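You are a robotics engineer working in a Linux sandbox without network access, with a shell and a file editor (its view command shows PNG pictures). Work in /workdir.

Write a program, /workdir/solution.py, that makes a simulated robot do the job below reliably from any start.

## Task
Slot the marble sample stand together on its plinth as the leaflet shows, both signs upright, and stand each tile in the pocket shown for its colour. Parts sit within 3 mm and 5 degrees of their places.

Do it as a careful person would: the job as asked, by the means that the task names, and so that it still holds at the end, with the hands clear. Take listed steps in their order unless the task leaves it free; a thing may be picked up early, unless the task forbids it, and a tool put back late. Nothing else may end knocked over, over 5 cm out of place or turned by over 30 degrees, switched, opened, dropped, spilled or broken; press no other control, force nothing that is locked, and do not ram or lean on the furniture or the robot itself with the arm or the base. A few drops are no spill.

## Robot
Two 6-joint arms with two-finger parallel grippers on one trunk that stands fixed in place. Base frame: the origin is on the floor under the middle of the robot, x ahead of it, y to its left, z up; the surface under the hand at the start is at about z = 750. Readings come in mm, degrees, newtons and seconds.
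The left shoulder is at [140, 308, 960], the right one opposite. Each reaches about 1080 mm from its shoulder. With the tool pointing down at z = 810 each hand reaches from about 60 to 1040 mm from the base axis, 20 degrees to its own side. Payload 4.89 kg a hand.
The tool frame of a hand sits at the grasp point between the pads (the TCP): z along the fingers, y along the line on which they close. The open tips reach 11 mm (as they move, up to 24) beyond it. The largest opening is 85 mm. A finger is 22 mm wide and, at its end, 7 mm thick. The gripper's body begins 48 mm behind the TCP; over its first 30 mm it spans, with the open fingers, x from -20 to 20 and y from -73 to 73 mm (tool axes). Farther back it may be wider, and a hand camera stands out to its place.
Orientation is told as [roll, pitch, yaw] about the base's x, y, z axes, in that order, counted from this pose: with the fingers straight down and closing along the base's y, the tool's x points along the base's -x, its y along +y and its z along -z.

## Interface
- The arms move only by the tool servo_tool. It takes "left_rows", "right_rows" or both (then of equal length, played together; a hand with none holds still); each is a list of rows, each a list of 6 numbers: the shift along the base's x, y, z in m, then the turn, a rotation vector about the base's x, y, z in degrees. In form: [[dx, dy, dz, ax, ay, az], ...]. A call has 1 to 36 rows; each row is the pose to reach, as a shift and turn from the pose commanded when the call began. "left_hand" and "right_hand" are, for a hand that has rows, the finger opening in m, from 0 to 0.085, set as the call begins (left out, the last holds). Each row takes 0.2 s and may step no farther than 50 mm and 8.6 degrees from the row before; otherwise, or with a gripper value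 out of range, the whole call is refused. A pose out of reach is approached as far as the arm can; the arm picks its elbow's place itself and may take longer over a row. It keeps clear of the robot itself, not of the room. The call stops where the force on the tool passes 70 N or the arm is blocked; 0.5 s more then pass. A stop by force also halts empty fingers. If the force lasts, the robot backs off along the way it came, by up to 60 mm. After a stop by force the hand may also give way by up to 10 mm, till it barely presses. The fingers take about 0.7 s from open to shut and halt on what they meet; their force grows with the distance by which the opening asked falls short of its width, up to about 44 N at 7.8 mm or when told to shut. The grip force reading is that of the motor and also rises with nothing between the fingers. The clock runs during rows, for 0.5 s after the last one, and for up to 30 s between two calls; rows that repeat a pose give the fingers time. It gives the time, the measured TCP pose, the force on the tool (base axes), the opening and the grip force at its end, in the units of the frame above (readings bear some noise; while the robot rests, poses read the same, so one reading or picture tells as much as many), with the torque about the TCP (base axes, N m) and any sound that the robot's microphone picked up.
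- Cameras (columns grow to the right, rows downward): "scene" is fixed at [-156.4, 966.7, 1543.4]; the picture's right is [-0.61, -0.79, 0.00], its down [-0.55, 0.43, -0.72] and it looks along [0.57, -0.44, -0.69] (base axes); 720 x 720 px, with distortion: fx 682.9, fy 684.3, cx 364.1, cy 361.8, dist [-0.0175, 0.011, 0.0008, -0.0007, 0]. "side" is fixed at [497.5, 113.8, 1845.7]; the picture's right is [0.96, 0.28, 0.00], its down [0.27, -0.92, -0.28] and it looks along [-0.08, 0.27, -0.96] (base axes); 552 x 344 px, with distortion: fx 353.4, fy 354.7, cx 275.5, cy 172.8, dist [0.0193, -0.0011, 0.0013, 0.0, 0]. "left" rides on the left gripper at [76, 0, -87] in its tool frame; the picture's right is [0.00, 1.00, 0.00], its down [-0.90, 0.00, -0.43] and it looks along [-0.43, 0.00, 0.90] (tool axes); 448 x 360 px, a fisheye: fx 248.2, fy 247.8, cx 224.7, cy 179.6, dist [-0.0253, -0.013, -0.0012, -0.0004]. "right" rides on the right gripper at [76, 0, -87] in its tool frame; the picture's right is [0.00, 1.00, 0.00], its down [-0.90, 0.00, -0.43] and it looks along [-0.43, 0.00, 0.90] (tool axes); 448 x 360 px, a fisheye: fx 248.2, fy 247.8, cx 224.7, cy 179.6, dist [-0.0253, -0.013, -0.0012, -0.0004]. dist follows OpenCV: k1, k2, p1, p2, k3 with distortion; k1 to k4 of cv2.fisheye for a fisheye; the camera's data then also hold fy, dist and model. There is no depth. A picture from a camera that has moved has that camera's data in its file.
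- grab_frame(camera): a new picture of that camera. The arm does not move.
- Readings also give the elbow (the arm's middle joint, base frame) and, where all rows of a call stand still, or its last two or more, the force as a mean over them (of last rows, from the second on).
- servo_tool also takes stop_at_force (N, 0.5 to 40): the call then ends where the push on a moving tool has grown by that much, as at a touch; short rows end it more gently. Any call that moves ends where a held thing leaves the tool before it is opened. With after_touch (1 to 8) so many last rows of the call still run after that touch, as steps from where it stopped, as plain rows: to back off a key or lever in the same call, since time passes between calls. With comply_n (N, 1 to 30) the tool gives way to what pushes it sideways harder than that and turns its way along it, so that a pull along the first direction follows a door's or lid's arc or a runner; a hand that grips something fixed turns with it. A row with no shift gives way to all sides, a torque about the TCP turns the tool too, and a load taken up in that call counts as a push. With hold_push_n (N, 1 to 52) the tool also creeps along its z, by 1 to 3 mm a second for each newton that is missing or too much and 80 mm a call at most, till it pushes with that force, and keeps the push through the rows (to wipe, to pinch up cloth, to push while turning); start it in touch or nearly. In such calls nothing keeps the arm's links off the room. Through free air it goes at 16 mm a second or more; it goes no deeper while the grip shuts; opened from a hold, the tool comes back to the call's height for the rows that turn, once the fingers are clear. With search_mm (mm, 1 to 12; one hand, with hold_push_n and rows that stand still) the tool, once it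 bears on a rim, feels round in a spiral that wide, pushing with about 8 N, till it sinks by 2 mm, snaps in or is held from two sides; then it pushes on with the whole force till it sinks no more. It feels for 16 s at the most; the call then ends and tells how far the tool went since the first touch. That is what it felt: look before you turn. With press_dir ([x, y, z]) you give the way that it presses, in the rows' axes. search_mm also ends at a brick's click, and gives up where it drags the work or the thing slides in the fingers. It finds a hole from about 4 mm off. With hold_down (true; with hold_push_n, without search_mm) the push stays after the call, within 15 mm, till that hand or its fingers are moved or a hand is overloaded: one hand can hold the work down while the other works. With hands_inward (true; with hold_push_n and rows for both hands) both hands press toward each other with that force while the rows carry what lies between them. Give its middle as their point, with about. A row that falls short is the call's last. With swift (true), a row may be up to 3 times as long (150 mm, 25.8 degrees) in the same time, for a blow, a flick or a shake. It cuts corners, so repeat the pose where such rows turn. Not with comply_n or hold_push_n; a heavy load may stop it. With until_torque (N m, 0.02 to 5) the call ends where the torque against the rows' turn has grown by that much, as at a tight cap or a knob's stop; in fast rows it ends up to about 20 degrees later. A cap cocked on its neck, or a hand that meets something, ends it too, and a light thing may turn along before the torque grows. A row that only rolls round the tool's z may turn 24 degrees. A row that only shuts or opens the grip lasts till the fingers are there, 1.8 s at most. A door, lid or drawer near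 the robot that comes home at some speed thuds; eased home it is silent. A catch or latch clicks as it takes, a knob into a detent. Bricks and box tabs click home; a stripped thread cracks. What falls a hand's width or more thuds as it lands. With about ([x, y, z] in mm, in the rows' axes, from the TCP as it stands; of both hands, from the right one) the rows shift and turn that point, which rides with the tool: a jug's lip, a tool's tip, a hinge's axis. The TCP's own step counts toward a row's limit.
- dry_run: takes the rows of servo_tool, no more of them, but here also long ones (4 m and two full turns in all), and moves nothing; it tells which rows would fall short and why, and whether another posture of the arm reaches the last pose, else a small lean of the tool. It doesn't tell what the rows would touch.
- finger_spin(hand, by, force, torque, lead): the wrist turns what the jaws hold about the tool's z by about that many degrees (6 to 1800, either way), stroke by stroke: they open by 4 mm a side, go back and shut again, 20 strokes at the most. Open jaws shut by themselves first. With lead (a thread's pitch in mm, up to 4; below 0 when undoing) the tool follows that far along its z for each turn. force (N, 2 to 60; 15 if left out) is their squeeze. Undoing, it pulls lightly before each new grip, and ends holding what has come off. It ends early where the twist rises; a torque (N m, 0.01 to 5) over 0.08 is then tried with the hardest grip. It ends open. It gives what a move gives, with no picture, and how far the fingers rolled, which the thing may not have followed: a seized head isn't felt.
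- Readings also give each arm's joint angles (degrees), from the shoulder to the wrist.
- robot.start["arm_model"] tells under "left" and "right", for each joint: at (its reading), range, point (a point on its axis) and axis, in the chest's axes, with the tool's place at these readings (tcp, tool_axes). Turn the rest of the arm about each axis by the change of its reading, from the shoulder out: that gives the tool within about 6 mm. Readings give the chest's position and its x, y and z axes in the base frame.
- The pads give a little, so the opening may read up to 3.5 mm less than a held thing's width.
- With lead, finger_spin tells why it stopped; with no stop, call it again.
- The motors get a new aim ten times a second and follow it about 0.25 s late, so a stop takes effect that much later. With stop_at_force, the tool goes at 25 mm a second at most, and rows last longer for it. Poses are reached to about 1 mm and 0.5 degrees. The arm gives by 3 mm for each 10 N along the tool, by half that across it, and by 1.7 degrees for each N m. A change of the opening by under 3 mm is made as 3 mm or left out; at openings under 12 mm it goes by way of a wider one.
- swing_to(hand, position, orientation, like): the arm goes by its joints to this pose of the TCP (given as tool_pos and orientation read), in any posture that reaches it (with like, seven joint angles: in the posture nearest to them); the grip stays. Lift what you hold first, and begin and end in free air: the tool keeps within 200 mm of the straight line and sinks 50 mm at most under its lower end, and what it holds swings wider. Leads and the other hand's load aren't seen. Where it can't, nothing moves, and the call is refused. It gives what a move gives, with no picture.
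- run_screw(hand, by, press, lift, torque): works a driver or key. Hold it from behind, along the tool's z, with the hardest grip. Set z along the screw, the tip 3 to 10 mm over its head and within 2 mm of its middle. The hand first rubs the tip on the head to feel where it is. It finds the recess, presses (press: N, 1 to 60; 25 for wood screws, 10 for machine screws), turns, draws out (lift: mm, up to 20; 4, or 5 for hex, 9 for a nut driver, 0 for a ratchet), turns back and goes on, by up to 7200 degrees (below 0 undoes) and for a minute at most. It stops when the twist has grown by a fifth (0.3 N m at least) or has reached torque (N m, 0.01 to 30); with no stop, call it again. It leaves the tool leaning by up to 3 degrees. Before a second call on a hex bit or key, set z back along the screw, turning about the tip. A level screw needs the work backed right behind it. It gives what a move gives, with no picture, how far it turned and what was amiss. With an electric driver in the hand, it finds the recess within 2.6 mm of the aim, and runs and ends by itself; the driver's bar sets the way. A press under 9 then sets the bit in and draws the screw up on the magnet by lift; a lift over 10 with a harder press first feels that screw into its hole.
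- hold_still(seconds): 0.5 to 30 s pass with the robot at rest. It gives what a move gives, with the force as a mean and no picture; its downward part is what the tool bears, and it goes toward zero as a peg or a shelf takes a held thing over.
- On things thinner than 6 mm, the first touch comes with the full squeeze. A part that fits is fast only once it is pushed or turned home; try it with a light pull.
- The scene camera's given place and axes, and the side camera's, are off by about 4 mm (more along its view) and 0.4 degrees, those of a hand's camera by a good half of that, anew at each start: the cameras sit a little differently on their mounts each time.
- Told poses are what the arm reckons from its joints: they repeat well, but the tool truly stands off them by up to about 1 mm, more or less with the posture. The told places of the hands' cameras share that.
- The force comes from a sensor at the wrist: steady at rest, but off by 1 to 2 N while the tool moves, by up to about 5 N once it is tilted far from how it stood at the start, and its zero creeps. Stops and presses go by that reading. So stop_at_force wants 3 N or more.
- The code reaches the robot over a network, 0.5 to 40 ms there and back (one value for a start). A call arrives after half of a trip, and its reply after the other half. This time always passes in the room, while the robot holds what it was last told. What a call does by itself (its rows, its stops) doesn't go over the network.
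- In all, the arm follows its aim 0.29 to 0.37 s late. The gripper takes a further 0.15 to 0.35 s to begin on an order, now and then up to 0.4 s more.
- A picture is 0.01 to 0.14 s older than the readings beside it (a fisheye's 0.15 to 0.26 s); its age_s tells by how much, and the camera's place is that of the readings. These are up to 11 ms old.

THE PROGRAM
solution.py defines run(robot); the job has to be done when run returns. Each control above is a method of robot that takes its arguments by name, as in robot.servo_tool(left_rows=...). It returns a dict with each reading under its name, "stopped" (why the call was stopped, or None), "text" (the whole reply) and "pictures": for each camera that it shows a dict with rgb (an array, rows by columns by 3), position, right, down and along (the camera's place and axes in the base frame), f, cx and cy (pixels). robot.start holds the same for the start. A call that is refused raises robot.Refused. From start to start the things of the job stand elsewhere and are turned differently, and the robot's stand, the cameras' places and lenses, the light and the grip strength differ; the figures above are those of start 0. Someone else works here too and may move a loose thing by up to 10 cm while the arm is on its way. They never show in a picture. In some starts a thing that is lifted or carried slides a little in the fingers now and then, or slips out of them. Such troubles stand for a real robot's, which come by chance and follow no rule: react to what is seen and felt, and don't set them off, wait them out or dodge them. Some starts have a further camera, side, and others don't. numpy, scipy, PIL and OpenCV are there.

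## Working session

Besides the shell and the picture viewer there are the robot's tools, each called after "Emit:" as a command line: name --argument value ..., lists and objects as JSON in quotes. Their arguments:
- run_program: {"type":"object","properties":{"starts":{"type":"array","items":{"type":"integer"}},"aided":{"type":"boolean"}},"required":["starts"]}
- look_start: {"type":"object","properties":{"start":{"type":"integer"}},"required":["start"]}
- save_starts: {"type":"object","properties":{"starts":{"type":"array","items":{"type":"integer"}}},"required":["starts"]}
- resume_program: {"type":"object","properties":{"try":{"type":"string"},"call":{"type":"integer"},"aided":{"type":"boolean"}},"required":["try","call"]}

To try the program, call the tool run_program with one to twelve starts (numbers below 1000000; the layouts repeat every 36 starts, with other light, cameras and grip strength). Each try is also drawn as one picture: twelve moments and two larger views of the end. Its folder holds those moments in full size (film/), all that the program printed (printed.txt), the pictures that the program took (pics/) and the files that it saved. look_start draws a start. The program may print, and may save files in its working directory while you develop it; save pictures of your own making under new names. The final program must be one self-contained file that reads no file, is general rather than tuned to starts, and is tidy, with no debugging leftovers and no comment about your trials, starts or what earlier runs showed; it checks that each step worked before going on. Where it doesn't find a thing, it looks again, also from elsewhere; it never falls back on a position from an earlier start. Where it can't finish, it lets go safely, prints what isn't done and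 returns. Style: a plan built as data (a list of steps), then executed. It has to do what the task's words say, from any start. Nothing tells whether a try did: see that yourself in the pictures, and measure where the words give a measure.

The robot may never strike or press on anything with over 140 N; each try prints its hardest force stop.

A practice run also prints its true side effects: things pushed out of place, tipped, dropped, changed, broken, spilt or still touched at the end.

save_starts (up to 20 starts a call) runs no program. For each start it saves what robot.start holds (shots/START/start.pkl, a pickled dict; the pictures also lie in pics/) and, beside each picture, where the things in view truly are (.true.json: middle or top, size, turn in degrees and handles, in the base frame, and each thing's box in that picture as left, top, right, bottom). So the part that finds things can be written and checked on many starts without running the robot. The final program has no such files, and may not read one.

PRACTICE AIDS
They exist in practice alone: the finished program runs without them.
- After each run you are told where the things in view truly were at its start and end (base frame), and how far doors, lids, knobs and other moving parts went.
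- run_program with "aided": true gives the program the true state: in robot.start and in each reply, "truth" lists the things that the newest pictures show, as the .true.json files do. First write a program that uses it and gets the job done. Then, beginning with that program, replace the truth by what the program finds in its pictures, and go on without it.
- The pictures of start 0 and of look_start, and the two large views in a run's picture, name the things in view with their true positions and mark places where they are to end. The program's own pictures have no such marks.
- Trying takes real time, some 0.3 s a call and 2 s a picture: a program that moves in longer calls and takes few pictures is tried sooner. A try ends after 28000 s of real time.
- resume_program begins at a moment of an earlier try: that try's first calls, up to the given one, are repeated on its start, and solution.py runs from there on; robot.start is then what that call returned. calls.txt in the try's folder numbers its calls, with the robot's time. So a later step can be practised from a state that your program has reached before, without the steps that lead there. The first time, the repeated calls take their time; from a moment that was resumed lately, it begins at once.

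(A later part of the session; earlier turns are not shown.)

```bash
cd /workdir && cat src/c_arm.py src/d_vision.py
```

```text
# ---------------------------------------------------------------- the arms

UPPER_ARM, FOREARM, WRIST_OFFSET, WRIST_LINK, HAND_LENGTH = 425.0, 392.0, 134.0, 100.0, 242.0
LONGEST_SPAN, WIDEST_ROLL, FULL_OPENING = 804.0, 171.0, 85.0
TOOL_DOWN = np.diag([-1.0, 1.0, -1.0])
CAMERA_MOUNT = frame((76, 0, -87), turn(-25.5 * Y) @ turn(90 * Z))


class Trouble(Exception):
    """A move that cannot be made or did not go as planned."""


class NoWay(Trouble):
    """No safe path was found; nothing has been touched."""


class Changed(Trouble):
    """Things are no longer as they were when the move was planned."""


def tip_reach(opening):
    """How far the finger tips stand beyond the TCP."""
    return np.sqrt(57.5 ** 2 - (opening / 2 - 5.7) ** 2) - 33


@cache
def gripper(opening, caution=1.0):
    """The hand as oriented boxes in the tool frame, its camera last; caution scales the room kept round them."""
    inner, tip = opening / 2, tip_reach(opening)
    solids = []
    for sign in (-1, 1):
        def finger(x, near, far, back, front, margin):
            return blocks([span((-x, x), sorted((sign * (inner + near), sign * (inner + far))),
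                                (tip - back, tip - front))], margin=margin * caution)[0]

        def link(start, end, width, thickness, margin):
            return beam((0, sign * start[0], start[1]), (0, sign * end[0], end[1]),
                        width + 2 * margin * caution, thickness + 2 * margin * caution, X)

        solids += [finger(11, 0, 7.5, 37.5, 0, 0.9), finger(7.5, 7.5, 13.5, 42, 5, 0.9),
                   link((inner + 9, tip - 7.5), (inner + 27.5, tip - 49.5), 15, 10, 0.9),
                   link((inner + 8, tip - 40), (14, -60), 39, 14, 1.5),
                   link((inner + 24, tip - 44), (60 + inner / 8, -76), 28, 16, 2)]
    body = [span((-20, 20), (-35, 35), (-78, -48)), span((-20, 20), (-73, 73), (-90, -64)),
            span((-32, 32), (-55, 55), (-105, -78)), span((-57, -32), (-20, 20), (-122, -82)),
            span((-42, 42), (-42, 42), (-300, -100)), span((38, 100), (-18, 18), (-135, -100)),
            span((70, 100), (-18, 18), (-120, -80))]
    return np.vstack([solids, blocks(body, margin=4 * caution)])


def line(start, end, step=45.0, angle=8.0):
    """Rows along the straight way between two poses, without the first."""
    distance, rotation = gap(start, end)
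    count = int(max(1, np.ceil(distance / step), np.ceil(rotation / angle)))
    return [blend(start, end, k / count) for k in range(1, count + 1)]


def swing(start, end, long_way):
    """Rows between two poses that tilt the tool directly and roll it one way round or the other."""
    axis = np.cross(start[:3, 2], end[:3, 2])
    tilt = unit(axis) * np.degrees(np.arctan2(np.linalg.norm(axis), start[:3, 2] @ end[:3, 2]))
    roll = turn_of((turn(tilt) @ start[:3, :3]).T @ end[:3, :3])[2]
    roll -= np.copysign(360, roll) * long_way
    shift = end[:3, 3] - start[:3, 3]
    count = int(max(1, np.ceil(np.linalg.norm(shift) / 42), np.ceil(np.hypot(np.linalg.norm(tilt), roll) / 7.2)))
    shares = np.arange(1, count + 1)[:, None] / count
    return list(frame(start[:3, 3] + shares * shift, turn(shares * tilt) @ start[:3, :3] @ turn(shares * roll * Z)))


class Arm:
    """One arm: its kinematics, its latest readings and the pose last commanded (aim)."""

    def __init__(self, robot, name):
        self.robot, self.name = robot, name
        self.base = np.add(robot.start['arm_model'][name]['point'][0], robot.start['chest position'])
        self.outward = 1 if name == 'left' else -1
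        self.home = frame(self.base + (400, -self.outward * WRIST_OFFSET, 140), TOOL_DOWN)
        self.camera = Thing('camera', local=CAMERA_MOUNT, parent=self)
        self.balance, self.calibrated, self.holding = np.ones(3), False, 0.0
        self.read(robot.start)
        self.aim = self.pose

    def read(self, reply):
        def reading(key):
            return np.array(reply[f'{self.name}_{key}'], float)

        rotation = Rotation.from_euler('xyz', reading('orientation'), degrees=True).as_matrix() @ TOOL_DOWN
        self.pose = frame(reading('tool_pos'), rotation)
        self.force, self.moment = reading('contact_force'), reading('moment')
        self.opening = float(np.clip(reading('grip_width'), 0, FULL_OPENING))

    def posture(self, poses):
        """Inverse kinematics with the elbow up, for one tool pose or many."""
        way = poses[..., :3, 2]
        wrist = poses[..., :3, 3] - HAND_LENGTH * way - self.base
        radius = np.maximum(np.hypot(wrist[..., 0], wrist[..., 1]), WRIST_OFFSET)
        azimuth = np.arctan2(wrist[..., 1], wrist[..., 0]) + self.outward * np.arcsin(WRIST_OFFSET / radius)
        out = np.stack([np.cos(azimuth), np.sin(azimuth), 0 * azimuth], axis=-1)
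        across = np.cross(Z, out)
        link = unit(np.cross(way, across))
        knuckle = wrist - WRIST_LINK * link
        ahead, up = dot(knuckle, out), knuckle[..., 2]
        stretch = np.hypot(ahead, up)
        opened = np.arccos(np.clip((UPPER_ARM ** 2 + stretch ** 2 - FOREARM ** 2) / (2 * UPPER_ARM * stretch), -1, 1))
        shoulder = np.arctan2(ahead, up) - opened
        elbow = UPPER_ARM * (np.sin(shoulder)[..., None] * out + np.cos(shoulder)[..., None] * Z)
        forearm = np.arctan2(ahead - dot(elbow, out), up - elbow[..., 2])
        return dict(out=out, across=across, link=link, knuckle=knuckle, elbow=elbow, stretch=stretch, ahead=ahead,
                    bend=np.degrees(forearm - np.arctan2(-link[..., 2], dot(link, out))),
                    lean=np.degrees(np.arcsin(np.clip(dot(way, across), -1, 1))),
                    roll=np.degrees(np.arctan2(dot(np.cross(link, poses[..., :3, 0]), way),
                                               -dot(link, poses[..., :3, 0]))))

    def slack(self, poses):
        """How far the poses are from the arm's limits, roughly in degrees; below zero they are out of reach."""
        p = self.posture(poses)
        return np.min([(LONGEST_SPAN - p['stretch']) / 3, (p['stretch'] - 170) / 3, (p['ahead'] - 90) / 3,
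                       WIDEST_ROLL - np.abs(p['roll']), 62 - np.abs(p['lean']), p['bend'] + 10, 215 - p['bend']], axis=0)

    def within_reach(self, poses):
        """The poses, drawn in toward the shoulder where the arm is too short for them."""
        for _ in range(3):
            p = self.posture(poses)
            farthest = np.sqrt(np.maximum((LONGEST_SPAN - 1) ** 2 - p['knuckle'][..., 2] ** 2, 0))
            poses = shifted(poses, -np.maximum(p['ahead'] - farthest, 0)[..., None] * p['out'])
        return poses

    def links(self, poses, margin=8.0):
        """The elbow's half of the upper arm, the forearm and the two wrist housings as oriented boxes."""
        p = self.posture(poses)
        across, link, elbow, knuckle = p['across'], p['link'], self.base + p['elbow'], self.base + p['knuckle']
        aside, past = -self.outward * WRIST_OFFSET * across, 55 * unit(p['elbow'])
        parts = [((self.base + elbow) / 2 + aside, elbow + aside + past, 120, across), (elbow, knuckle - aside, 86, across),
                 (knuckle - 1.4 * aside, knuckle, 80, link), (knuckle - 55 * link, knuckle + WRIST_LINK * link, 80, across)]
        return np.stack([beam(a, b, size + 2 * margin, size + 2 * margin, side) for a, b, size, side in parts], axis=-3)

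    def solids(self, poses, hand):
        return np.concatenate([moved(hand, poses), self.links(poses)], axis=-3)

    def play(self, poses, opening=None, rest=0, **options):
        """Goes through the poses, one a row, and rests for so many rows; tells why it was stopped, if it was."""
        poses = list(poses) or [self.aim]
        poses += [poses[-1]] * rest
        if opening is not None:
            options[f'{self.name}_hand'] = float(np.clip(opening, 0, FULL_OPENING)) / 1000
        while poses:
            count = next((k for k, pose in enumerate(poses[:36]) if gap(self.aim, pose)[1] > 100), 36)
            rows = np.array([[*(pose[:3, 3] - self.aim[:3, 3]).round(1) / 1000,
                              *turn_of(pose[:3, :3] @ self.aim[:3, :3].T).round(2)] for pose in poses[:count]])
            poses = poses[count:]
            reply = self.robot.servo_tool(**{f'{self.name}_rows': rows.tolist()}, **options)
            options.pop(f'{self.name}_hand', None)
            self.read(reply)
            self.aim = frame(self.aim[:3, 3] + 1000 * rows[-1, :3], turn(rows[-1, 3:]) @ self.aim[:3, :3])
            if reply['stopped']:
                self.aim = self.pose
                return reply['stopped']
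        return None

    def go(self, poses, opening=None, rest=0, **options):
        """Like play, where any stop is trouble."""
        stopped = self.play(poses, opening, rest, **options)
        if stopped:
            raise Trouble(f'the {self.name} arm was stopped: {stopped}')

    def settle(self):
        """In free air, draws the tracked aim toward what is measured, so that errors don't pile up."""
        distance, angle = gap(self.aim, self.pose)
        self.aim = blend(self.aim, self.pose, 0.2 if distance < 1.5 and angle < 0.8 else 1.0)
# ---------------------------------------------------------------- vision

BINS, GAMMA = 8, 1.8


class View:
    """A picture with its lens and, for a hand's camera, the pose and shape of the hand."""

    def __init__(self, picture, arm=None):
        self.rgb = picture['rgb'] * np.float32(arm.balance if arm else 1)
        self.focal = np.array([picture['f'], picture.get('fy', picture['f'])], np.float32)
        self.middle = np.array([picture['cx'], picture['cy']], np.float32)
        self.distortion = [float(k) for k in picture.get('dist', [0] * 5)]
        self.fisheye = picture.get('model') == 'fisheye'
        if arm:
            self.tool, self.camera = arm.pose, arm.camera
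            self.fingers = moved(gripper(round(arm.opening + 1.5), 0)[:-2], arm.pose)
        else:
            axes = Rotation.from_matrix(np.transpose([picture[k] for k in ('right', 'down', 'along')])).as_matrix()
            self.tool, self.camera = frame(picture['position'], axes), Thing('camera', local=np.eye(4))
            self.fingers = np.zeros((0, 5, 3))

    @property
    def pose(self):
        return self.tool @ self.camera.local

    @property
    def eye(self):
        return self.pose[:3, 3]

    def bent(self, angle):
        a, k = angle * angle, self.distortion
        return angle * (1 + a * (k[0] + a * (k[1] + a * (k[2] + a * k[3]))))

    def distorted(self, x, y):
        r, k = x * x + y * y, self.distortion
        scale = 1 + r * (k[0] + r * (k[1] + r * k[4]))
        return (x * scale + 2 * k[2] * x * y + k[3] * (r + 2 * x * x),
                y * scale + 2 * k[3] * x * y + k[2] * (r + 2 * y * y))

    def project(self, points):
        pose = self.pose.astype(points.dtype)
        x, y, z = pose[:3, :3].T @ points.reshape(-1, 3).T - (pose[:3, 3] @ pose[:3, :3])[:, None]
        if self.fisheye:
            radius = np.sqrt(x * x + y * y) + 1e-6
            scale = self.bent(np.minimum(np.arctan2(radius, z), 1.4)) / radius
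            x, y = x * scale, y * scale
        else:
            z = np.maximum(z, 0.4 * np.hypot(x, y) + 1e-6)
            x, y = self.distorted(x / z, y / z)
        pixels = np.stack([x * self.focal[0] + self.middle[0], y * self.focal[1] + self.middle[1]], axis=-1)
        return pixels.reshape(points.shape[:-1] + (2,))

    def rays(self, pixels):
        seen = (pixels - self.middle) / self.focal
        if self.fisheye:
            radius = angle = np.linalg.norm(seen, axis=1) + 1e-9
            for _ in range(6):
                angle = np.minimum(angle + radius - self.bent(angle), 1.4)
            rays = np.column_stack([seen * (np.sin(angle) / radius)[:, None], np.cos(angle)])
        else:
            flat = seen
            for _ in range(6):
                flat = flat + seen - np.column_stack(self.distorted(*flat.T))
            rays = unit(np.column_stack([flat, np.ones(len(flat))]))
        return rays @ self.pose[:3, :3].T

    def framed(self, pixels, border=5):
        height, width = self.rgb.shape[:2]
        u, v = pixels[..., 0], pixels[..., 1]
        inside = (u > border) & (u < width - 1 - border) & (v > border) & (v < height - 1 - border)
        if self.fisheye:
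            inside &= np.hypot(u - self.middle[0], v - self.middle[1]) < 0.98 * self.focal[0] - border
        return inside

    def colours(self, pixels):
        spots = pixels.reshape(-1, 1 if pixels.ndim == 2 else pixels.shape[-2], 2).astype(np.float32)
        return cv2.remap(self.rgb, spots, None, cv2.INTER_CUBIC).reshape(pixels.shape[:-1] + (3,))

    @cached_property
    def usable(self):
        """The pixels that show the room and not the hand."""
        height, width = self.rgb.shape[:2]
        pixels = np.stack(np.meshgrid(np.arange(0, width, 4) + 1.5, np.arange(0, height, 4) + 1.5), axis=-1)
        free = self.framed(pixels, 1)
        if len(self.fingers):
            free &= ~hidden(self.fingers, self.eye, self.eye + 300 * self.rays(pixels.reshape(-1, 2))).reshape(free.shape)
        free = cv2.resize(free.astype(np.uint8), (width, height), interpolation=cv2.INTER_NEAREST)
        return cv2.erode(free, np.ones((5, 5), np.uint8)) > 0

    @cached_property
    def edges(self):
        """For each pixel, how much of an edge it is (0 to 1) and the angle of the edge's normal."""
        smooth = cv2.GaussianBlur(self.rgb, (0, 0), 0.7)
        gx, gy = (cv2.Sobel(smooth, cv2.CV_32F, *order, scale=1 / 8) for order in ((1, 0), (0, 1)))
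        double, mixed, power = (cv2.GaussianBlur(m, (0, 0), 0.7) for m in
                                (dot(gx, gx) - dot(gy, gy), 2 * dot(gx, gy), dot(gx, gx) + dot(gy, gy)))
        angle = np.arctan2(mixed, double) / 2
        slope = np.sqrt(dot(gx, gx) + dot(gy, gy))
        u, v = np.meshgrid(*(np.arange(n, dtype=np.float32) for n in slope.shape[::-1]))
        crest = np.all([slope >= 0.97 * cv2.remap(slope, u + k * np.cos(angle), v + k * np.sin(angle), cv2.INTER_LINEAR)
                        for k in (-1, 1)], axis=0)
        straight = np.hypot(double, mixed) / (power + 1e-3)
        strength = np.clip((slope - 2) / (3 + 0.08 * smooth.mean(axis=2)), 0, 1) * straight * crest * self.usable
        return strength.astype(np.float32), angle

    @cached_property
    def responses(self):
        """How well an edge of each direction is matched at each pixel: coarse, middling and fine."""
        strength, angle = self.edges
        layers = np.stack([strength * np.maximum(np.cos(2 * (angle - np.pi * k / BINS)), 0) ** 2
                           for k in range(BINS)], axis=-1).astype(np.float32)
        levels = []
        for fade, steps in ((0.85, 5), (0.75, 3), (0.55, 2)):
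            spread = layers
            for k in range(steps):
                kernel = cv2.getStructuringElement(cv2.MORPH_RECT if k % 2 else cv2.MORPH_CROSS, (3, 3))
                spread = np.maximum(spread, fade * cv2.dilate(spread, kernel))
< truncated lines 288-295 >
...p(pixels @ colour / (colour @ colour), 0.42, 2.1)[..., None]
    error = pixels - gain * colour
    washed_out = (pixels.max(axis=-1) > 235) & (colour.max() > 130)
    spread = 4 + np.where(washed_out, 0.2, 0.085) * gain[..., 0] * np.linalg.norm(colour)
    return np.exp(-0.5 * dot(error, error) / spread ** 2).astype(np.float32)


class Finder:
    """Scores and improves guesses (x, y, z, yaw) at where a part rests in one attitude."""

    def __init__(self, kind, rest, views, heights, random, taken=()):
        self.rest, self.views, self.heights, self.random = rest, views, np.array(heights, float), random
        shape, rotation = kind.shape, rest[:3, :3]
        self.period = 180 if any(abs(rotation[2] @ axis) > 0.99 for axis in kind.flips) else 360
        points, normals = apply(rest, shape.points), shape.normals @ rotation.T
        skin, skin_normals = apply(rest, shape.skin), shape.skin_normals @ rotation.T
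        lowest = points[:, 2].min() + min(0.3 * np.ptp(points[:, 2]), TRAY_SLOT + 1)
        solids = blocks(shape.boxes, rest)
        eyes = [apply(rest, shape.centre) + 400 * turn(a * Z) @ (0.6, 0, 0.8) for a in range(0, 360, 45)]

        def choose(spots, count):
            shown = np.mean([~hidden(solids, eye, spots) for eye in eyes], axis=0)
            good = np.flatnonzero((shown > 0.3) & (spots[:, 2] > lowest))
            return good[np.linspace(0, len(good) - 1, min(count, len(good))).astype(int)]

        edge, face = choose(points, 64), choose(skin, 32)
        self.points, self.tangents, self.normals = points[edge], (shape.tangents @ rotation.T)[edge], normals[edge]
        self.skin, self.skin_normals = skin[face], skin_normals[face]
        self.likeness = [likeness(cv2.GaussianBlur(view.rgb, (0, 0), 0.6), kind.colour) for view in views]
        for (view, match), thing in itertools.product(zip(views, self.likeness), taken):
            pixels = view.project(apply(thing.pose, thing.kind.shape.points))
            cv2.fillConvexPoly(match, cv2.convexHull(pixels.astype(np.int32)), 0.2)

    def pose(self, guess):
        return frame(guess[:3], turn(guess[3] * Z)) @ self.rest

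    def seeds(self, count, around, radius):
        """Guesses that lay a level edge of the part on an edge of its colour in a picture."""
        guesses = []
        for view, match in zip(self.views, self.likeness):
            strength, angle = view.edges
            weight = strength * cv2.dilate(match, np.ones((5, 5), np.uint8)) ** 2
            v, u = np.nonzero(weight > 0.1)
            pixels = np.column_stack([u, v]).astype(float)
            along = np.column_stack([-np.sin(angle[v, u]), np.cos(angle[v, u])])
            rays, beside = view.rays(pixels), view.rays(pixels + along)
            rays, beside = (r / np.maximum(-r[:, 2:], 1e-3) for r in (rays, beside))
            ground = view.eye + rays * (view.eye[2] - self.heights[0] - self.points[:, 2].mean())
            weight = weight[v, u] * (np.linalg.norm(ground[:, :2] - around[:2], axis=1) < radius + np.abs(self.points).max())
            if weight.sum() < 3:
                continue
            number = int(min(count, 60 * weight.sum()))
            i = self.random.choice(len(weight), number, p=weight / weight.sum())
            j = self.random.choice(np.flatnonzero(np.abs(self.tangents[:, 2]) < 0.01), number)
            z, way = self.random.choice(self.heights, number), beside[i] - rays[i]
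            yaw = (np.arctan2(way[:, 1], way[:, 0]) - np.arctan2(self.tangents[j, 1], self.tangents[j, 0])
                   + np.pi * self.random.integers(2, size=number))
            spot = view.eye + rays[i] * (view.eye[2] - z - self.points[j, 2])[:, None]
            spot -= np.einsum('nij,nj->ni', turn(np.degrees(yaw)[:, None] * Z), self.points[j])
            found = np.column_stack([spot, np.degrees(yaw)])
            found = found[np.linalg.norm(found[:, :2] - around[:2], axis=1) < radius]
            guesses.append(found[np.argsort(-self.score(found, 0, [view]))[:400]])
        return np.vstack(guesses) if guesses else np.zeros((0, 4))

    def score(self, guesses, level, only=None):
        """The share of the part's edges and faces that the pictures bear out."""
        guesses = guesses.astype(np.float32)
        rotations = turn(guesses[:, 3:] * Z).astype(np.float32)
        sums = np.zeros((4, len(guesses)))

        def placed(points):
            return np.tensordot(rotations, points.astype(np.float32), (2, 1)).transpose(0, 2, 1) + guesses[:, None, :3]

        points, ahead, skin = placed(self.points), placed(self.points + self.tangents), placed(self.skin)
        for view, match in zip(self.views, self.likeness):
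            if only and view not in only:
                continue
            eye = np.einsum('nji,nj->ni', rotations, view.eye - guesses[:, :3])
            size = np.array(match.shape[::-1]) - 1

            def look_up(pixels, facing):
                u, v = np.moveaxis(np.clip(pixels + 0.5, 0, size).astype(np.int32), -1, 0)
                return v, u, facing & view.usable[v, u] & (u > 0) & (v > 0) & (u < size[0]) & (v < size[1])

            pixels = view.project(points)
            way = view.project(ahead) - pixels
            distance = np.linalg.norm(eye, axis=1)[:, None]
            fronts = [eye @ n.T - dot(n, self.points) > 0.02 * distance for n in self.normals.transpose(1, 0, 2)]
            v, u, seen = look_up(pixels, fronts[0] | fronts[1])
            direction = np.rint(np.arctan2(way[..., 0], -way[..., 1]) * (BINS / np.pi)).astype(np.int32) % BINS
            weight = seen * np.hypot(way[..., 0], way[..., 1]) * np.where(fronts[0] & fronts[1], 0.5, 1)
            sums[:2] += dot(weight, view.responses[level][v, u, direction]) / 255, weight.sum(axis=1)
            facing = (eye @ self.skin_normals.T - dot(self.skin_normals, self.skin)) / distance
            v, u, seen = look_up(view.project(skin), facing > 0.2)
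            weight = seen * facing * view.focal[0] / distance
            sums[2:] += dot(weight, match[v, u]), weight.sum(axis=1)
        return sums[0] / (sums[1] + 0.08 * len(self.points)) * np.sqrt(sums[2] / (sums[3] + 0.02 * len(self.skin)))

    def search(self, around, radius, count=6000):
        """The best few poses, with their scores."""
        guesses = self.seeds(count, around, radius)
        reach = np.abs(self.points[:, :2]).max()
        for level, keep, spread in ((0, 40, 6), (0, 24, 4), (1, 12, 3), (1, 8, 2), (2, 6, 1.2), (2, 6, 0.6)):
            if not len(guesses):
                return []
            guesses = self.distinct(guesses, self.score(guesses, level), keep, reach)
            for _ in range(2):
                steps = self.random.normal(size=(len(guesses), 30, 4)) * spread * (1, 1, 0.5, 57 / reach)
                steps *= self.random.random(steps.shape) < 0.6
                steps[:, 0] = 0
                tried = guesses[:, None] + steps
                resting = self.heights[np.abs(tried[..., 2:3] - self.heights).argmin(axis=-1)]
                tried[..., 2] = np.clip(tried[..., 2], resting - 1, resting + 2)
                best = self.score(tried.reshape(-1, 4), level).reshape(len(guesses), -1).argmax(axis=1)
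                guesses = tried[np.arange(len(tried)), best]
        return [(score, self.pose(guess)) for score, guess in zip(self.score(guesses, 2), guesses)]

    def distinct(self, guesses, scores, keep, reach):
        guesses, kept = guesses[np.argsort(-scores)], []
        while len(guesses) and len(kept) < keep:
            kept.append(guesses[0])
            apart = np.linalg.norm(guesses[:, :3] - guesses[0, :3], axis=1)
            turned = np.abs(np.sin(np.pi * (guesses[:, 3] - guesses[0, 3]) / self.period))
            guesses = guesses[apart + reach * turned > 6 + 0.06 * reach]
        return np.array(kept)


def nearest_edges(view, pixels, normals, radius):
    """For each pixel, the offset along its normal to the likeliest edge, and how clear that edge is (0 to 1)."""
    steps = np.arange(-radius - 1, radius + 1.01, 0.5)
    along = normals[:, ::-1] * (-1, 1)
    spots = pixels[:, None] + steps[:, None] * normals[:, None]
    profile = np.mean([view.colours(spots + side * along[:, None]) for side in (-1.2, 0, 1.2)], axis=0)
    level = profile.mean(axis=(1, 2), keepdims=True) + 1
    profile = level / GAMMA * (np.maximum(profile, 0) / level) ** GAMMA
    slope = np.linalg.norm(profile[:, 2:] - profile[:, :-2], axis=2)
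    peaks = (slope[:, 1:-1] >= slope[:, 2:]) & (slope[:, 1:-1] > slope[:, :-2])
    merit = peaks * np.sqrt(slope[:, 1:-1]) * np.exp(-(steps[2:-2] / radius) ** 2)
    rows, best = np.arange(len(pixels)), merit.argmax(axis=1) + 1
    a, b, c = (slope[rows, best + k] for k in (-1, 0, 1))
    offsets = steps[best + 1] + np.clip(0.25 * (a - c) / (a - 2 * b + c - 1e-9), -0.25, 0.25)
    return offsets, peaks.any(axis=1) * np.clip((b - 3) / (6 + 0.12 * level.ravel()), 0, 1)


def outline(view, things):
    """For each thing, its edge points that the picture shows apart from other edges."""
    solids = np.vstack([view.fingers] + [thing.solids for thing in things])
    owners = np.concatenate([np.full(len(thing.kind.shape.points), k) for k, thing in enumerate(things)])
    numbers = np.concatenate([np.arange(len(thing.kind.shape.points)) for thing in things])
    points = np.vstack([apply(thing.pose, thing.kind.shape.points) for thing in things])
    tangents = np.vstack([thing.kind.shape.tangents @ thing.pose[:3, :3].T for thing in things])
    pixels = view.project(points)
    ways = view.project(points + tangents) - pixels
    floors = np.array([thing.floor for thing in things])[owners]
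    shown = np.flatnonzero(view.framed(pixels, 7) & (np.linalg.norm(ways, axis=1) > 0.15) & (points[:, 2] > floors))
    shown = shown[~hidden(solids, view.eye, points[shown])]
    pairs = shown[cKDTree(pixels[shown]).query_pairs(4.0, output_type='ndarray')]
    i, j = np.vstack([pairs, pairs[:, ::-1]]).T
    ways, apart = unit(ways), pixels[j] - pixels[i]
    crowded = ((np.abs(apart[:, 0] * ways[i, 1] - apart[:, 1] * ways[i, 0]) < 2.0) & (np.abs(dot(ways[i], ways[j])) > 0.8)
               & (np.linalg.norm(np.cross(points[j] - points[i], tangents[i]), axis=1) > 1.0))
    shown = np.setdiff1d(shown, i[crowded])
    return {thing: numbers[shown[owners[shown] == k]] for k, thing in enumerate(things)}


def refine(views, things, freedom, radii=(4, 3, 2, 1.5, 1.5)):
    """Moves the free things and cameras till the things' edges lie on those of the pictures.

    freedom gives for each how far it may be off: shifts and turns along the axes of its parent.
    Returns for each thing the share of its outline that is matched, and that outline's length in pixels.
    """
    free = list(freedom)
    stiffness = 1 / np.concatenate([freedom[body] for body in free]) ** 2
    total = np.zeros(6 * len(free))

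    def pivot(body):
        return np.zeros(3) if body.kind and isinstance(body.parent, Arm) else body.local[:3, 3]

    for stage, radius in enumerate(radii):
        if stage in (0, len(radii) - 2):
            outlines = [outline(view, things) for view in views]
        rows = []
        for view, shown in zip(views, outlines):
            for thing, chosen in shown.items():
                movers = [body for body in (thing, thing.parent, view.camera) if body in freedom]
                if not movers or len(chosen) < 3:
                    continue
                points = apply(thing.pose, thing.kind.shape.points[chosen])
                pixels = view.project(points)
                flow = (view.project(points[:, None] + 0.1 * np.eye(3)) - pixels[:, None]) / 0.1
                ways = np.einsum('nk,nkj->nj', thing.kind.shape.tangents[chosen] @ thing.pose[:3, :3].T, flow)
                normals = unit(ways[:, ::-1] * (-1, 1))
                pull, slope = dot(flow, normals[:, None]), np.zeros((len(points), len(free), 6))
                for body in movers:
                    parent = view.tool if body is view.camera else body.parent.pose if body.parent else np.eye(4)
                    local = (-pull if body is view.camera else pull) @ parent[:3, :3]
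                    lever = apply(inverse(parent), points) - pivot(body)
                    slope[:, free.index(body)] = np.hstack([local, np.radians(np.cross(lever, local))])
                sights = (view.eye - points) @ thing.pose[:3, :3]
                creases = (dot(thing.kind.shape.normals[chosen], sights[:, None]) > 0).all(axis=1)
                rows.append((slope.reshape(len(points), -1), *nearest_edges(view, pixels, normals, radius), creases,
                             np.linalg.norm(ways, axis=1) * thing.kind.shape.step, [things.index(thing)] * len(points)))
        if not rows:
            return {thing: (0.0, 0.0) for thing in things}
        slopes, offsets, clear, creases, lengths, owners = map(np.concatenate, zip(*rows))
        step = np.zeros_like(total)
        for _ in range(6):
            weights = clear * np.minimum(lengths / 2, 2) / (1 + ((offsets - slopes @ step) / (radius / 4)) ** 2) ** 1.5
            step = np.linalg.solve((slopes.T * weights) @ slopes + np.diag(stiffness),
                                   (slopes.T * weights) @ offsets - stiffness * total)
        total += step
        for body, change in zip(free, step.reshape(-1, 6)):
            body.local = frame(pivot(body) + change[:3], turn(change[3:])) @ frame(-pivot(body)) @ body.local
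    matched = lengths * np.minimum(2 * clear, 1) * np.exp(-((offsets - slopes @ step) / 0.8) ** 2)
    lengths = np.where(creases, matched + 0.3 * (lengths - matched), lengths)
    return {thing: (matched[owners == k].sum() / (lengths[owners == k].sum() + 1e-6), lengths[owners == k].sum())
            for k, thing in enumerate(things)}


def surface(thing, views, things):
    """The colours that the pictures show on the thing's faces, and the area of picture that each stands for."""
    solids = np.vstack([other.solids for other in things])
    points, normals = apply(thing.pose, thing.kind.shape.skin), thing.kind.shape.skin_normals @ thing.pose[:3, :3].T
    colours, areas = [np.zeros((1, 3))], [[1e-6]]
    for view in views:
        pixels, facing = view.project(points), dot(normals, unit(view.eye - points))
        shown = np.flatnonzero(view.framed(pixels) & (facing > 0.25) & (points[:, 2] > thing.floor))
        shown = shown[~hidden(np.vstack([solids, view.fingers]), view.eye, points[shown])]
        if len(shown):
            colours.append(view.colours(pixels[shown]))
            areas.append(facing[shown] * (view.focal[0] / np.linalg.norm(view.eye - points[shown], axis=1)) ** 2)
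    return np.vstack(colours), np.concatenate(areas)


def colour_gap(a, b):
    """How far two colours are apart, with little regard to how brightly they are lit."""
    ratio = np.log((np.maximum(a, 0) + 8) / np.add(b, 8))
    return np.hypot(ratio.mean() / 0.6, np.linalg.norm(ratio - ratio.mean()) / 0.1)
```

```bash
cd /workdir && sed -n 114,128p src/d_vision.py; cat src/e_world.py src/f_scout.py
```

```text
        for fade, steps in ((0.85, 5), (0.75, 3), (0.55, 2)):
            spread = layers
            for k in range(steps):
                kernel = cv2.getStructuringElement(cv2.MORPH_RECT if k % 2 else cv2.MORPH_CROSS, (3, 3))
                spread = np.maximum(spread, fade * cv2.dilate(spread, kernel))
            levels.append((255 * cv2.GaussianBlur(spread, (0, 0), 0.6)).astype(np.uint8))
        return levels


def likeness(pixels, colour):
    """How well the pixels match a colour under any likely light, from 0 to 1."""
    colour = np.array(colour, np.float32)
    gain = np.clip(pixels @ colour / (colour @ colour), 0.42, 2.1)[..., None]
    error = pixels - gain * colour
    washed_out = (pixels.max(axis=-1) > 235) & (colour.max() > 130)
# ---------------------------------------------------------------- the robot's picture of the table


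class World:
    """The things as far as they are known, and safe ways for the arms among them."""

    def __init__(self, robot):
        self.robot, self.random = robot, np.random.default_rng(0)
        self.arms = [Arm(robot, 'left'), Arm(robot, 'right')]
        self.plinth, self.leaflet = Thing('plinth', PLINTH), Thing('leaflet', LEAFLET)
        self.trays = [Thing('tray', kind) for kind in TRAYS]
        self.parts = ([Thing('brass plate', PLATE), Thing('header sign', HEADER)]
                      + [Thing('side', SIDE) for _ in range(2)] + [Thing('rail', RAIL) for _ in range(3)]
                      + [Thing(f'{colour} tile', kind) for colour, kind in TILES.items()])
        self.table, self.surveyed = TABLE_Z, False

    @property
    def things(self):
        return [thing for thing in (self.plinth, self.leaflet, *self.trays, *self.parts) if thing.known]

    @property
    def loose(self):
        return [part for part in self.parts if part.known and part.parent is None]

    @property
    def working(self):
        return [arm for arm in self.arms if arm.calibrated]

    def held(self, arm):
        return next((part for part in self.parts if part.parent is arm), None)

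    def nearest(self, spot):
        return min(self.arms, key=lambda arm: np.linalg.norm(arm.base - spot))

    def overlaps(self, thing, others):
        """Whether the thing would be inside one of the others; parts may be sunk in a tray."""
        solids = [other.solids for other in others
                  if not any(a.kind in TRAYS and b.kind.holds for a, b in ((thing, other), (other, thing)))]
        return bool(solids) and clearance(thing.solids, np.vstack(solids)) < -2.5

    def resting(self, part):
        """The poses close to the part's own in which it lies flat on the table, on a tray or in a tray's slot."""
        axes, top = part.pose[:3, :3].T, frame((*part.centre[:2], part.heights.max()))
        up = max([*axes, *-axes], key=lambda axis: axis[2])
        flat = top @ frame(rotation=turn(unit(np.cross(up, Z)) * angle_between(up, Z))) @ inverse(top) @ part.pose
        on_tray = [np.all(np.abs(apply(inverse(tray.pose), part.centre)[:2]) < tray.kind.shape.size[:2] / 2)
                   for tray in self.trays if tray.known]
        levels = [TRAY_TOP - TRAY_SLOT, TRAY_TOP] * (any(on_tray) or len(on_tray) < 2) + [0] * (not any(on_tray))
        rises = self.table + np.array(levels) - apply(flat, part.kind.shape.corners)[:, 2].min()
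        return [shifted(flat, rise * Z) for rise in rises if -6 < rise < 10 and angle_between(up, Z) < 7]

    def slab(self, top):
        return blocks([span((-3000, 3000), (-3000, 3000), (0, top))])

    def obstacles(self, arm, without=None, parked=False):
        """Everything that this arm must keep off; parked takes the other arm to be at its home."""
        other = self.arms[1 - self.arms.index(arm)]
        floor = self.table + (0 if all(tray.known for tray in self.trays) else TRAY_TOP)
        return np.vstack([self.slab(floor if self.leaflet.known else self.table + 260),
                          other.solids(other.home if parked else other.pose, gripper(FULL_OPENING, 4))]
                         + [thing.solids for thing in self.things if thing is not without and thing.parent is not arm])

    def route(self, arm, goal, opening):
        """Rows up, across as low as is safe, and down to the goal; the way down is given apart."""
        start, load, fixed = arm.aim, self.held(arm), self.obstacles(arm)
        hand = np.vstack([gripper(round(opening)), gripper(round(arm.opening))[:10]])
        if load:
            hand = np.vstack([hand, blocks(load.kind.shape.boxes, load.local)])
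        top = max([self.table + (0 if self.surveyed else 160)] + [part.heights.max() for part in self.loose])
        far = np.linalg.norm(goal[:2, 3] - start[:2, 3]) > 40
        below = np.vstack([fixed, self.slab(min(top, self.table + 160))]) if far else fixed

        def free(poses, solids, room):
            sweeps = np.diff(poses[:, :3, 3], axis=0, append=poses[-1:, :3, 3])
            return clearance(arm.solids(poses, hand), solids, sweeps, room + 1).min() > room

        for level in np.arange(min(start[2, 3], goal[2, 3]), self.table + 520, 12):
            ends = [shifted(pose, max(level - pose[2, 3], 0) * Z) for pose in (start, goal)]
            up, down = (np.array([a] + line(a, b, 40)) for a, b in ((start, ends[0]), (ends[1], goal)))
            if not all(np.allclose(arm.within_reach(leg), leg) or free(arm.within_reach(leg), fixed, 0) for leg in (up, down)):
                continue
            for long_way in (False, True):
                across = arm.within_reach(np.array([ends[0]] + swing(*ends, long_way)))
                roll = arm.posture(across)['roll']
                if (np.abs(np.diff(roll)).max() < 60 and arm.slack(across).min() > min(0, *arm.slack(across[[0, -1]])) - 1
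                        and free(across, below, 10 if far or gap(*ends)[1] > 10 else 0)):
                    rows = [*arm.within_reach(up[1:]), *across[1:]], list(arm.within_reach(down[1:]))
                    return [[row for a, b in zip([first] + leg, leg) if sum(gap(a, b)) > 0.01 for row in line(a, b, 49, 8.4)]
                            for first, leg in zip((start, across[-1]), rows)]
        return None

    def park(self, arm):
        if gap(arm.aim, arm.home)[0] > 20:
            way = self.route(arm, arm.home, arm.opening)
            if way is None:
                raise NoWay(f'the {arm.name} arm finds no way back')
            arm.go(way[0] + way[1])

    def travel(self, arm, goal, opening=None, stay_above=False):
        """Takes the hand to the goal, or to the safe height over it, with the other arm out of the way."""
        self.park(self.arms[1 - self.arms.index(arm)])
        way = self.route(arm, goal, arm.opening if opening is None else opening)
        if way is None:
            raise NoWay(f'the {arm.name} arm finds no free way')
        arm.go(way[0] + ([] if stay_above else way[1]), opening, rest=2)
        arm.settle()

    def look(self, arm):
        return View(self.robot.grab_frame(camera=arm.name)['pictures'][arm.name], arm)

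    def viewpoints(self, arm, target, distance, sight=-Z, roll=None):
        """Poses from which the hand's camera sees the target, the best first, each with its cost."""
        tilts = [np.zeros(3)] + [tilt * turn(a * Z) @ X for tilt in (12, 24, 36, 48) for a in range(0, 360, 30)]
        rotations = (turn(tilts)[:, None] @ turn(np.arange(0, 360, 20)[:, None] * Z) @ TOOL_DOWN).reshape(-1, 3, 3)
        lines = rotations @ turn(-15 * Y) @ Z
        poses = frame(target - distance * lines - rotations @ CAMERA_MOUNT[:3, 3], rotations)
        rolls = arm.posture(poses)['roll']
        costs = angle_between(lines, sight) + 0.3 * angle_between(rotations[:, :, 2], -Z)
        costs += 0.08 * np.abs(rolls - arm.posture(arm.aim)['roll']) if roll is None else 0.5 * np.abs(rolls - roll)
        order = np.argsort(costs)
        order = order[arm.slack(poses[order]) > 4][:150]
        fixed = np.vstack([self.obstacles(arm, parked=True), self.slab(self.table + (60 if self.surveyed else 160))])
        room = clearance(arm.solids(poses[order], gripper(FULL_OPENING)), fixed, limit=20) if len(order) else []
        return [(costs[k], poses[k]) for k, spare in zip(order, room) if spare > 15]

    def inspect(self, target, distance, arms=None, **wishes):
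        """A picture of the target by the arm that is best placed for it, or None."""
        options = [(cost + 15 * (gap(arm.aim, arm.home)[0] < 20), arm, pose)
                   for arm in arms or self.working for cost, pose in self.viewpoints(arm, target, distance, **wishes)[:3]]
        for _, arm, pose in sorted(options, key=lambda option: option[0]):
            try:
                self.travel(arm, pose, None if self.held(arm) else FULL_OPENING)
                return self.look(arm)
            except NoWay:
                continue
        return None
# ---------------------------------------------------------------- finding things

LOOSE = np.array([3, 3, 2, 3, 3, 3])
LEVEL = np.array([3, 3, 0.3, 0.05, 0.05, 3])
MOUNTED = np.array([2.5, 2.5, 2.5, 0.25, 0.25, 0.25])
AS_SEEN = np.array([2, 2, 1, 0.15, 0.15, 1])
IN_HAND = np.array([2, 0.3, 2, 0.4, 2, 0.4])
SEATED = np.array([0.35, 0.35, 0.02, 0.02, 0.02, 0.15])
CONVINCING, DOUBTFUL, WORK_RADIUS = 0.52, 0.35, 520


def grid(step, count):
    return [(x, y, 0) for x, y in itertools.product(step * np.arange(-count, count + 1), repeat=2)]


def ring(middle, radius, count):
    return [middle + radius * turn(360 * k / count * Z) @ X for k in range(count)]


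class Scout:
    """Finds things in pictures and keeps the world up to date."""

    def __init__(self, world):
        self.world = world

    def freedom(self, thing):
        return LOOSE if thing.kind.holds or thing.kind is LEAFLET else LEVEL

    def judge(self, thing, views, freedom):
        """Fits a guess to the pictures and tells how well they bear it out, from 0 to 1."""
        near = [thing] + [other for other in self.world.things if other is not thing and other.near(thing, 150)]
        support, length = refine(views, near, {thing: freedom}, (3, 2, 1.5, 1.5))[thing]
        colours, areas = surface(thing, views, near)
        thing.shown = np.median(colours, axis=0)
        return support * length / (length + 30) * np.average(likeness(colours, thing.kind.colour), weights=areas) ** 0.4

    def settle(self, part, views):
        """Fits a loose part to the pictures, resting flat unless they speak against that; gives the merit."""
        fits = []
        for pose, freedom, bonus in [(part.pose, LOOSE, 0)] + [(flat, LEVEL, 0.15) for flat in self.world.resting(part)]:
            part.local = pose
            merit = self.judge(part, views, freedom)
            fits.append((merit + bonus, merit, part.local))
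        _, merit, part.local = max(fits, key=lambda fit: fit[0])
        return merit

    def sightings(self, kind, views, around, radius, rests):
        """Guesses at things of a kind that are not known yet, each with its merit."""
        world = self.world
        heights = (0, TRAY_TOP - TRAY_SLOT, TRAY_TOP) if kind.holds else (LEAFLET_FOOT if kind is LEAFLET else 0,)
        taken = [thing for thing in world.things if thing.kind.colour == kind.colour]
        scored = [pair for rest in kind.rests[:max(rests, 1 + (kind is RAIL))] for pair in
                  Finder(kind, rest, views, np.add(heights, world.table), world.random, taken).search(around, radius)]
        guesses = [Thing('guess', kind, pose) for score, pose in sorted(scored, key=lambda pair: -pair[0]) if score > 0.15]
        guesses = [guess for guess in guesses if not world.overlaps(guess, world.things)]
        return [(self.judge(guess, views, self.freedom(guess)), guess) for guess in guesses[:4 + 4 * (rests > 1) + 4 * (kind is RAIL)]]

    def find(self, wanted, regions, rests=1):
        """Looks for the wanted things that are not known; each region is pictures, a spot and a radius round it."""
        kinds = dict.fromkeys(thing.kind for thing in wanted if not thing.known)
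        seen = [sighting for kind in kinds for region in regions for sighting in self.sightings(kind, *region, rests)]
        known = [Thing('guess', thing.kind, thing.pose, shown=thing.shown) for thing in wanted if thing.known]
        taken = list(known)
        for merit, guess in sorted(seen, key=lambda sighting: -sighting[0]):
            places, filled = (sum(thing.kind.shape is guess.kind.shape for thing in group) for group in (wanted, taken))
            if merit > CONVINCING and filled < places and not self.world.overlaps(guess, taken):
                taken.append(guess)
        if len(taken) > len(known):
            costs = [[colour_gap(guess.shown, thing.kind.colour) ** 2 if guess.kind.shape is thing.kind.shape else 1e6
                      for thing in wanted] for guess in taken]
            for thing in wanted:
                thing.local = None
            for i, j in zip(*linear_sum_assignment(costs)):
                wanted[j].put(taken[i].pose)
                wanted[j].shown = taken[i].shown
            return self.find(wanted, regions, rests)
        return all(thing.known for thing in wanted)

    def views_of(self, spot, distance=310, heading=None, arms=None):
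        """Two pictures of a spot, from opposite sides."""
        aside = 0.3 * turn((self.world.random.uniform(0, 360) if heading is None else heading) * Z) @ X
        views = [self.world.inspect(spot, distance, arms, sight=unit(sign * aside - Z)) for sign in (-1, 1)]
        return [view for view in views if view]

    def seek(self, wanted, around):
        """Looks for lost things at a spot, then round it, then all over the work."""
        world = self.world
        around = np.array([*around[:2], world.table + 20])
        spots = [around, *ring(around, 170, 5), *(thing.centre for thing in (*world.trays, world.plinth) if thing.known)]
        middle = world.plinth.centre if world.plinth.known else around
        return any(self.find(wanted, [(self.views_of(spot), spot, 250)], rests=6)
                   for spot in spots if np.linalg.norm(spot - middle) < WORK_RADIUS)

    def best_fit(self, thing, view, shifts):
        """The pose that suits one picture best, of those reached from each of some shifts in the thing's own axes."""
        guesses = [Thing('guess', thing.kind, thing.pose @ frame(shift)) for shift in shifts]

        def support(guess):
            return refine([view], [guess], {guess: LOOSE}, (3, 2, 1.5, 1.5))[guess][0]

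        return max(guesses, key=support).pose

    def adjust(self, views):
        """Fits the cameras' mounts and all that is known to the pictures at once."""
        freedom = {thing: self.freedom(thing) for thing in self.world.things}
        self.world.plinth.local[2, 3] = self.world.table
        refine(views, list(freedom), freedom | {view.camera: MOUNTED / 3 for view in views}, (3, 2, 1.5, 1.5))

    def calibrate(self, arm, views):
        """Finds how the hand's camera sits and what colour cast it has, from its pictures of the plinth."""
        plinth, corners = self.world.plinth, PLINTH.shape.corners
        seen = [inverse(view.pose) @ self.best_fit(plinth, view, grid(4, 2)) for view in views]
        doubts = np.concatenate([MOUNTED, LEVEL / (10 if self.world.working else 1)])

        def changed(change):
            return [frame(pose[:3, 3] + part[:3], turn(part[3:]) @ pose[:3, :3])
                    for pose, part in zip((CAMERA_MOUNT, plinth.pose), (change * doubts).reshape(2, 6))]

        def errors(change):
            mount, pose = changed(change)
            misses = [apply(view.tool @ mount @ local, corners) - apply(pose, corners) for view, local in zip(views, seen)]
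            return np.concatenate([np.ravel(misses * np.array([1, 1, 0.4])), change])

        arm.camera.local, plinth.local = changed(least_squares(errors, np.zeros(12)).x)
        gain = PLINTH.colour / np.median(surface(plinth, views, [plinth])[0], axis=0).clip(1)
        arm.balance, arm.calibrated = np.clip(gain / gain.mean(), 0.8, 1.25), True
        for view in views:
            view.rgb *= np.float32(arm.balance)

    def overview(self, arm, spot, rolls=(-60, 70), distance=430):
        views = [self.world.inspect(spot, distance, [arm], roll=roll) for roll in rolls]
        return [view for view in views if view]

    def find_plinth(self):
        """Finds the plinth, first where the fixed cameras show it; gives the pictures that the hand took of it."""
        world, pictures = self.world, self.world.robot.start['pictures']
        middle = np.array([600, 0, world.table])
        scored = [pair for name in ('scene', 'side') if name in pictures for pair in sorted(
            Finder(PLINTH, PLINTH.rests[0], [View(pictures[name])], [world.table], world.random).search(middle, 900),
            key=lambda pair: -pair[0])[:1]]
        for spot in [pose[:3, 3] for score, pose in scored if score > 0.25] + [middle + y * Y for y in (0, 350, -350)]:
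            arm = world.nearest(spot)
            views = self.overview(arm, spot)
            if any(self.find([world.plinth], [([view], spot, 350)]) for view in views):
                self.calibrate(arm, views)
                world.plinth.local = None
                if self.find([world.plinth], [(views, spot, 350)]):
                    return views
        raise Trouble('the plinth is not to be seen')

    def wooden_patches(self, views):
        """The middles of the two places round the plinth that look most like a tray."""
        steps = np.arange(-560.0, 561, 10)
        offsets = np.stack(np.broadcast_arrays(steps[:, None], steps, TRAY_TOP - PLINTH_TOP / 2), axis=-1)
        wood, seen = np.zeros((2, len(steps), len(steps)))
        for view in views:
            pixels = view.project(self.world.plinth.centre + offsets)
            wood += view.framed(pixels) * likeness(view.colours(pixels), TRAYS[0].colour)
            seen += view.framed(pixels)
        wood = cv2.GaussianBlur(wood / np.maximum(seen, 1), (0, 0), 7) * (np.linalg.norm(offsets, axis=-1) < 440)
        for _ in TRAYS:
            best = offsets[np.unravel_index(wood.argmax(), wood.shape)]
            wood[np.linalg.norm(offsets - best, axis=-1) < 330] = 0
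            yield self.world.plinth.centre + best

    def survey(self):
        """Finds the plinth, the leaflet, the trays and the parts."""
        world = self.world
        views = self.find_plinth()
        centre, regions = world.plinth.centre, []
        for spot in [None, *ring(centre, 130, 4)]:
            views += [] if spot is None else self.overview(world.nearest(centre), spot, [0])
            if self.find([world.leaflet], [(views[-2:], centre, 480)]):
                break
        else:
            raise Trouble('the leaflet is not to be seen')
        for spot in sorted(self.wooden_patches(views), key=lambda spot: not world.nearest(spot).calibrated):
            arm = world.nearest(spot)
            if not arm.calibrated:
                own = self.overview(arm, centre)
                self.calibrate(arm, own)
                views += own
            close = self.views_of(spot, 330, 90 + np.degrees(np.arctan2(*(spot - centre)[1::-1])), [arm])
            regions.append((views[:2] + close, spot, 280))
            views += close
        self.adjust(views)
        self.find(world.parts, regions)
        self.find(world.trays, [(pictures, spot, 120) for pictures, spot, _ in regions])
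        for _, spot, _ in regions:
            if not all(part.known for part in world.parts):
                self.seek(world.parts, spot)
        world.surveyed = True
        for arm in sorted(world.working, key=lambda arm: arm is world.nearest(centre)):
            views += self.overview(arm, centre, (75, -75), 215)
        self.adjust(views)
        for part in world.loose:
            self.settle(part, views)

    def read_leaflet(self):
        """The colours of the tiles in the leaflet's view from above, in rows from the front."""
        world, leaflet, names = self.world, self.world.leaflet, list(TILES)
        cells = CHART_SCALE * np.array([[(x + along, y + SIDE_Y, 0) for along in (-12, -6, 0, 6, 12)]
                                        for y, _ in SEATS for x in POCKETS_X])
        for distance, aside in ((240, 0), (280, 0.3), (280, -0.3), (330, 0)):
            spot = leaflet.pose[:3, 3]
            view = world.inspect(spot, distance, sight=unit(aside * leaflet.pose[:3, 0] - leaflet.pose[:3, 2] - Z))
            if view is None:
                continue
            leaflet.put(self.best_fit(leaflet, view, grid(6, 1)))
            colours = np.median(view.colours(view.project(apply(leaflet.pose, cells))), axis=1)
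            gaps = np.array([[colour_gap(colour, TILES[name].colour) for name in names] for colour in colours])
            cell, order = linear_sum_assignment(gaps ** 2)
            if np.count_nonzero(gaps.argmin(axis=1) == order) >= 8 and gaps[cell, order].max() < 6:
                return np.take(names, order).reshape(len(SEATS), -1).tolist()
        raise Trouble('the leaflet cannot be read')

    def find_missing(self):
        world = self.world
        for part in world.parts:
            if not part.known and part.last_seen is not None:
                self.seek([other for other in world.parts if other.parent is None], part.last_seen)

    def confirm(self, part, views):
        """Fits a loose part to the pictures; if it has gone, it is looked for nearby."""
        if self.settle(part, views) < DOUBTFUL:
            part.forget()
            self.find([part], [(views[-1:], part.last_seen, 140)])
            raise Changed(f'the {part.name} is not where it was')

    def level_plinth(self):
        plinth = self.world.plinth
        plinth.local = frame((*plinth.local[:2, 3], self.world.table), turn(np.degrees(np.arctan2(*plinth.local[1::-1, 0])) * Z))

    def measure(self, view, held):
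        """Fits the stand and the held part to one picture, so that they are known well against each other."""
        world = self.world
        self.level_plinth()
        freedom = {part: SEATED for part in world.parts if part.parent is world.plinth}
        return refine([view], world.things, freedom | {world.plinth: AS_SEEN, held: IN_HAND})

    def seated(self, part, place, view):
        """Whether the picture shows the part at its place on the plinth."""
        world, expected = self.world, part.local
        merit = self.judge(part, [view], LOOSE)
        distance, angle = gap(part.local, place)
        part.local = expected
        refine([view], world.things, {part: 2 * SEATED, world.plinth: AS_SEEN / 3}, (2, 1.5, 1.5))
        return True
```

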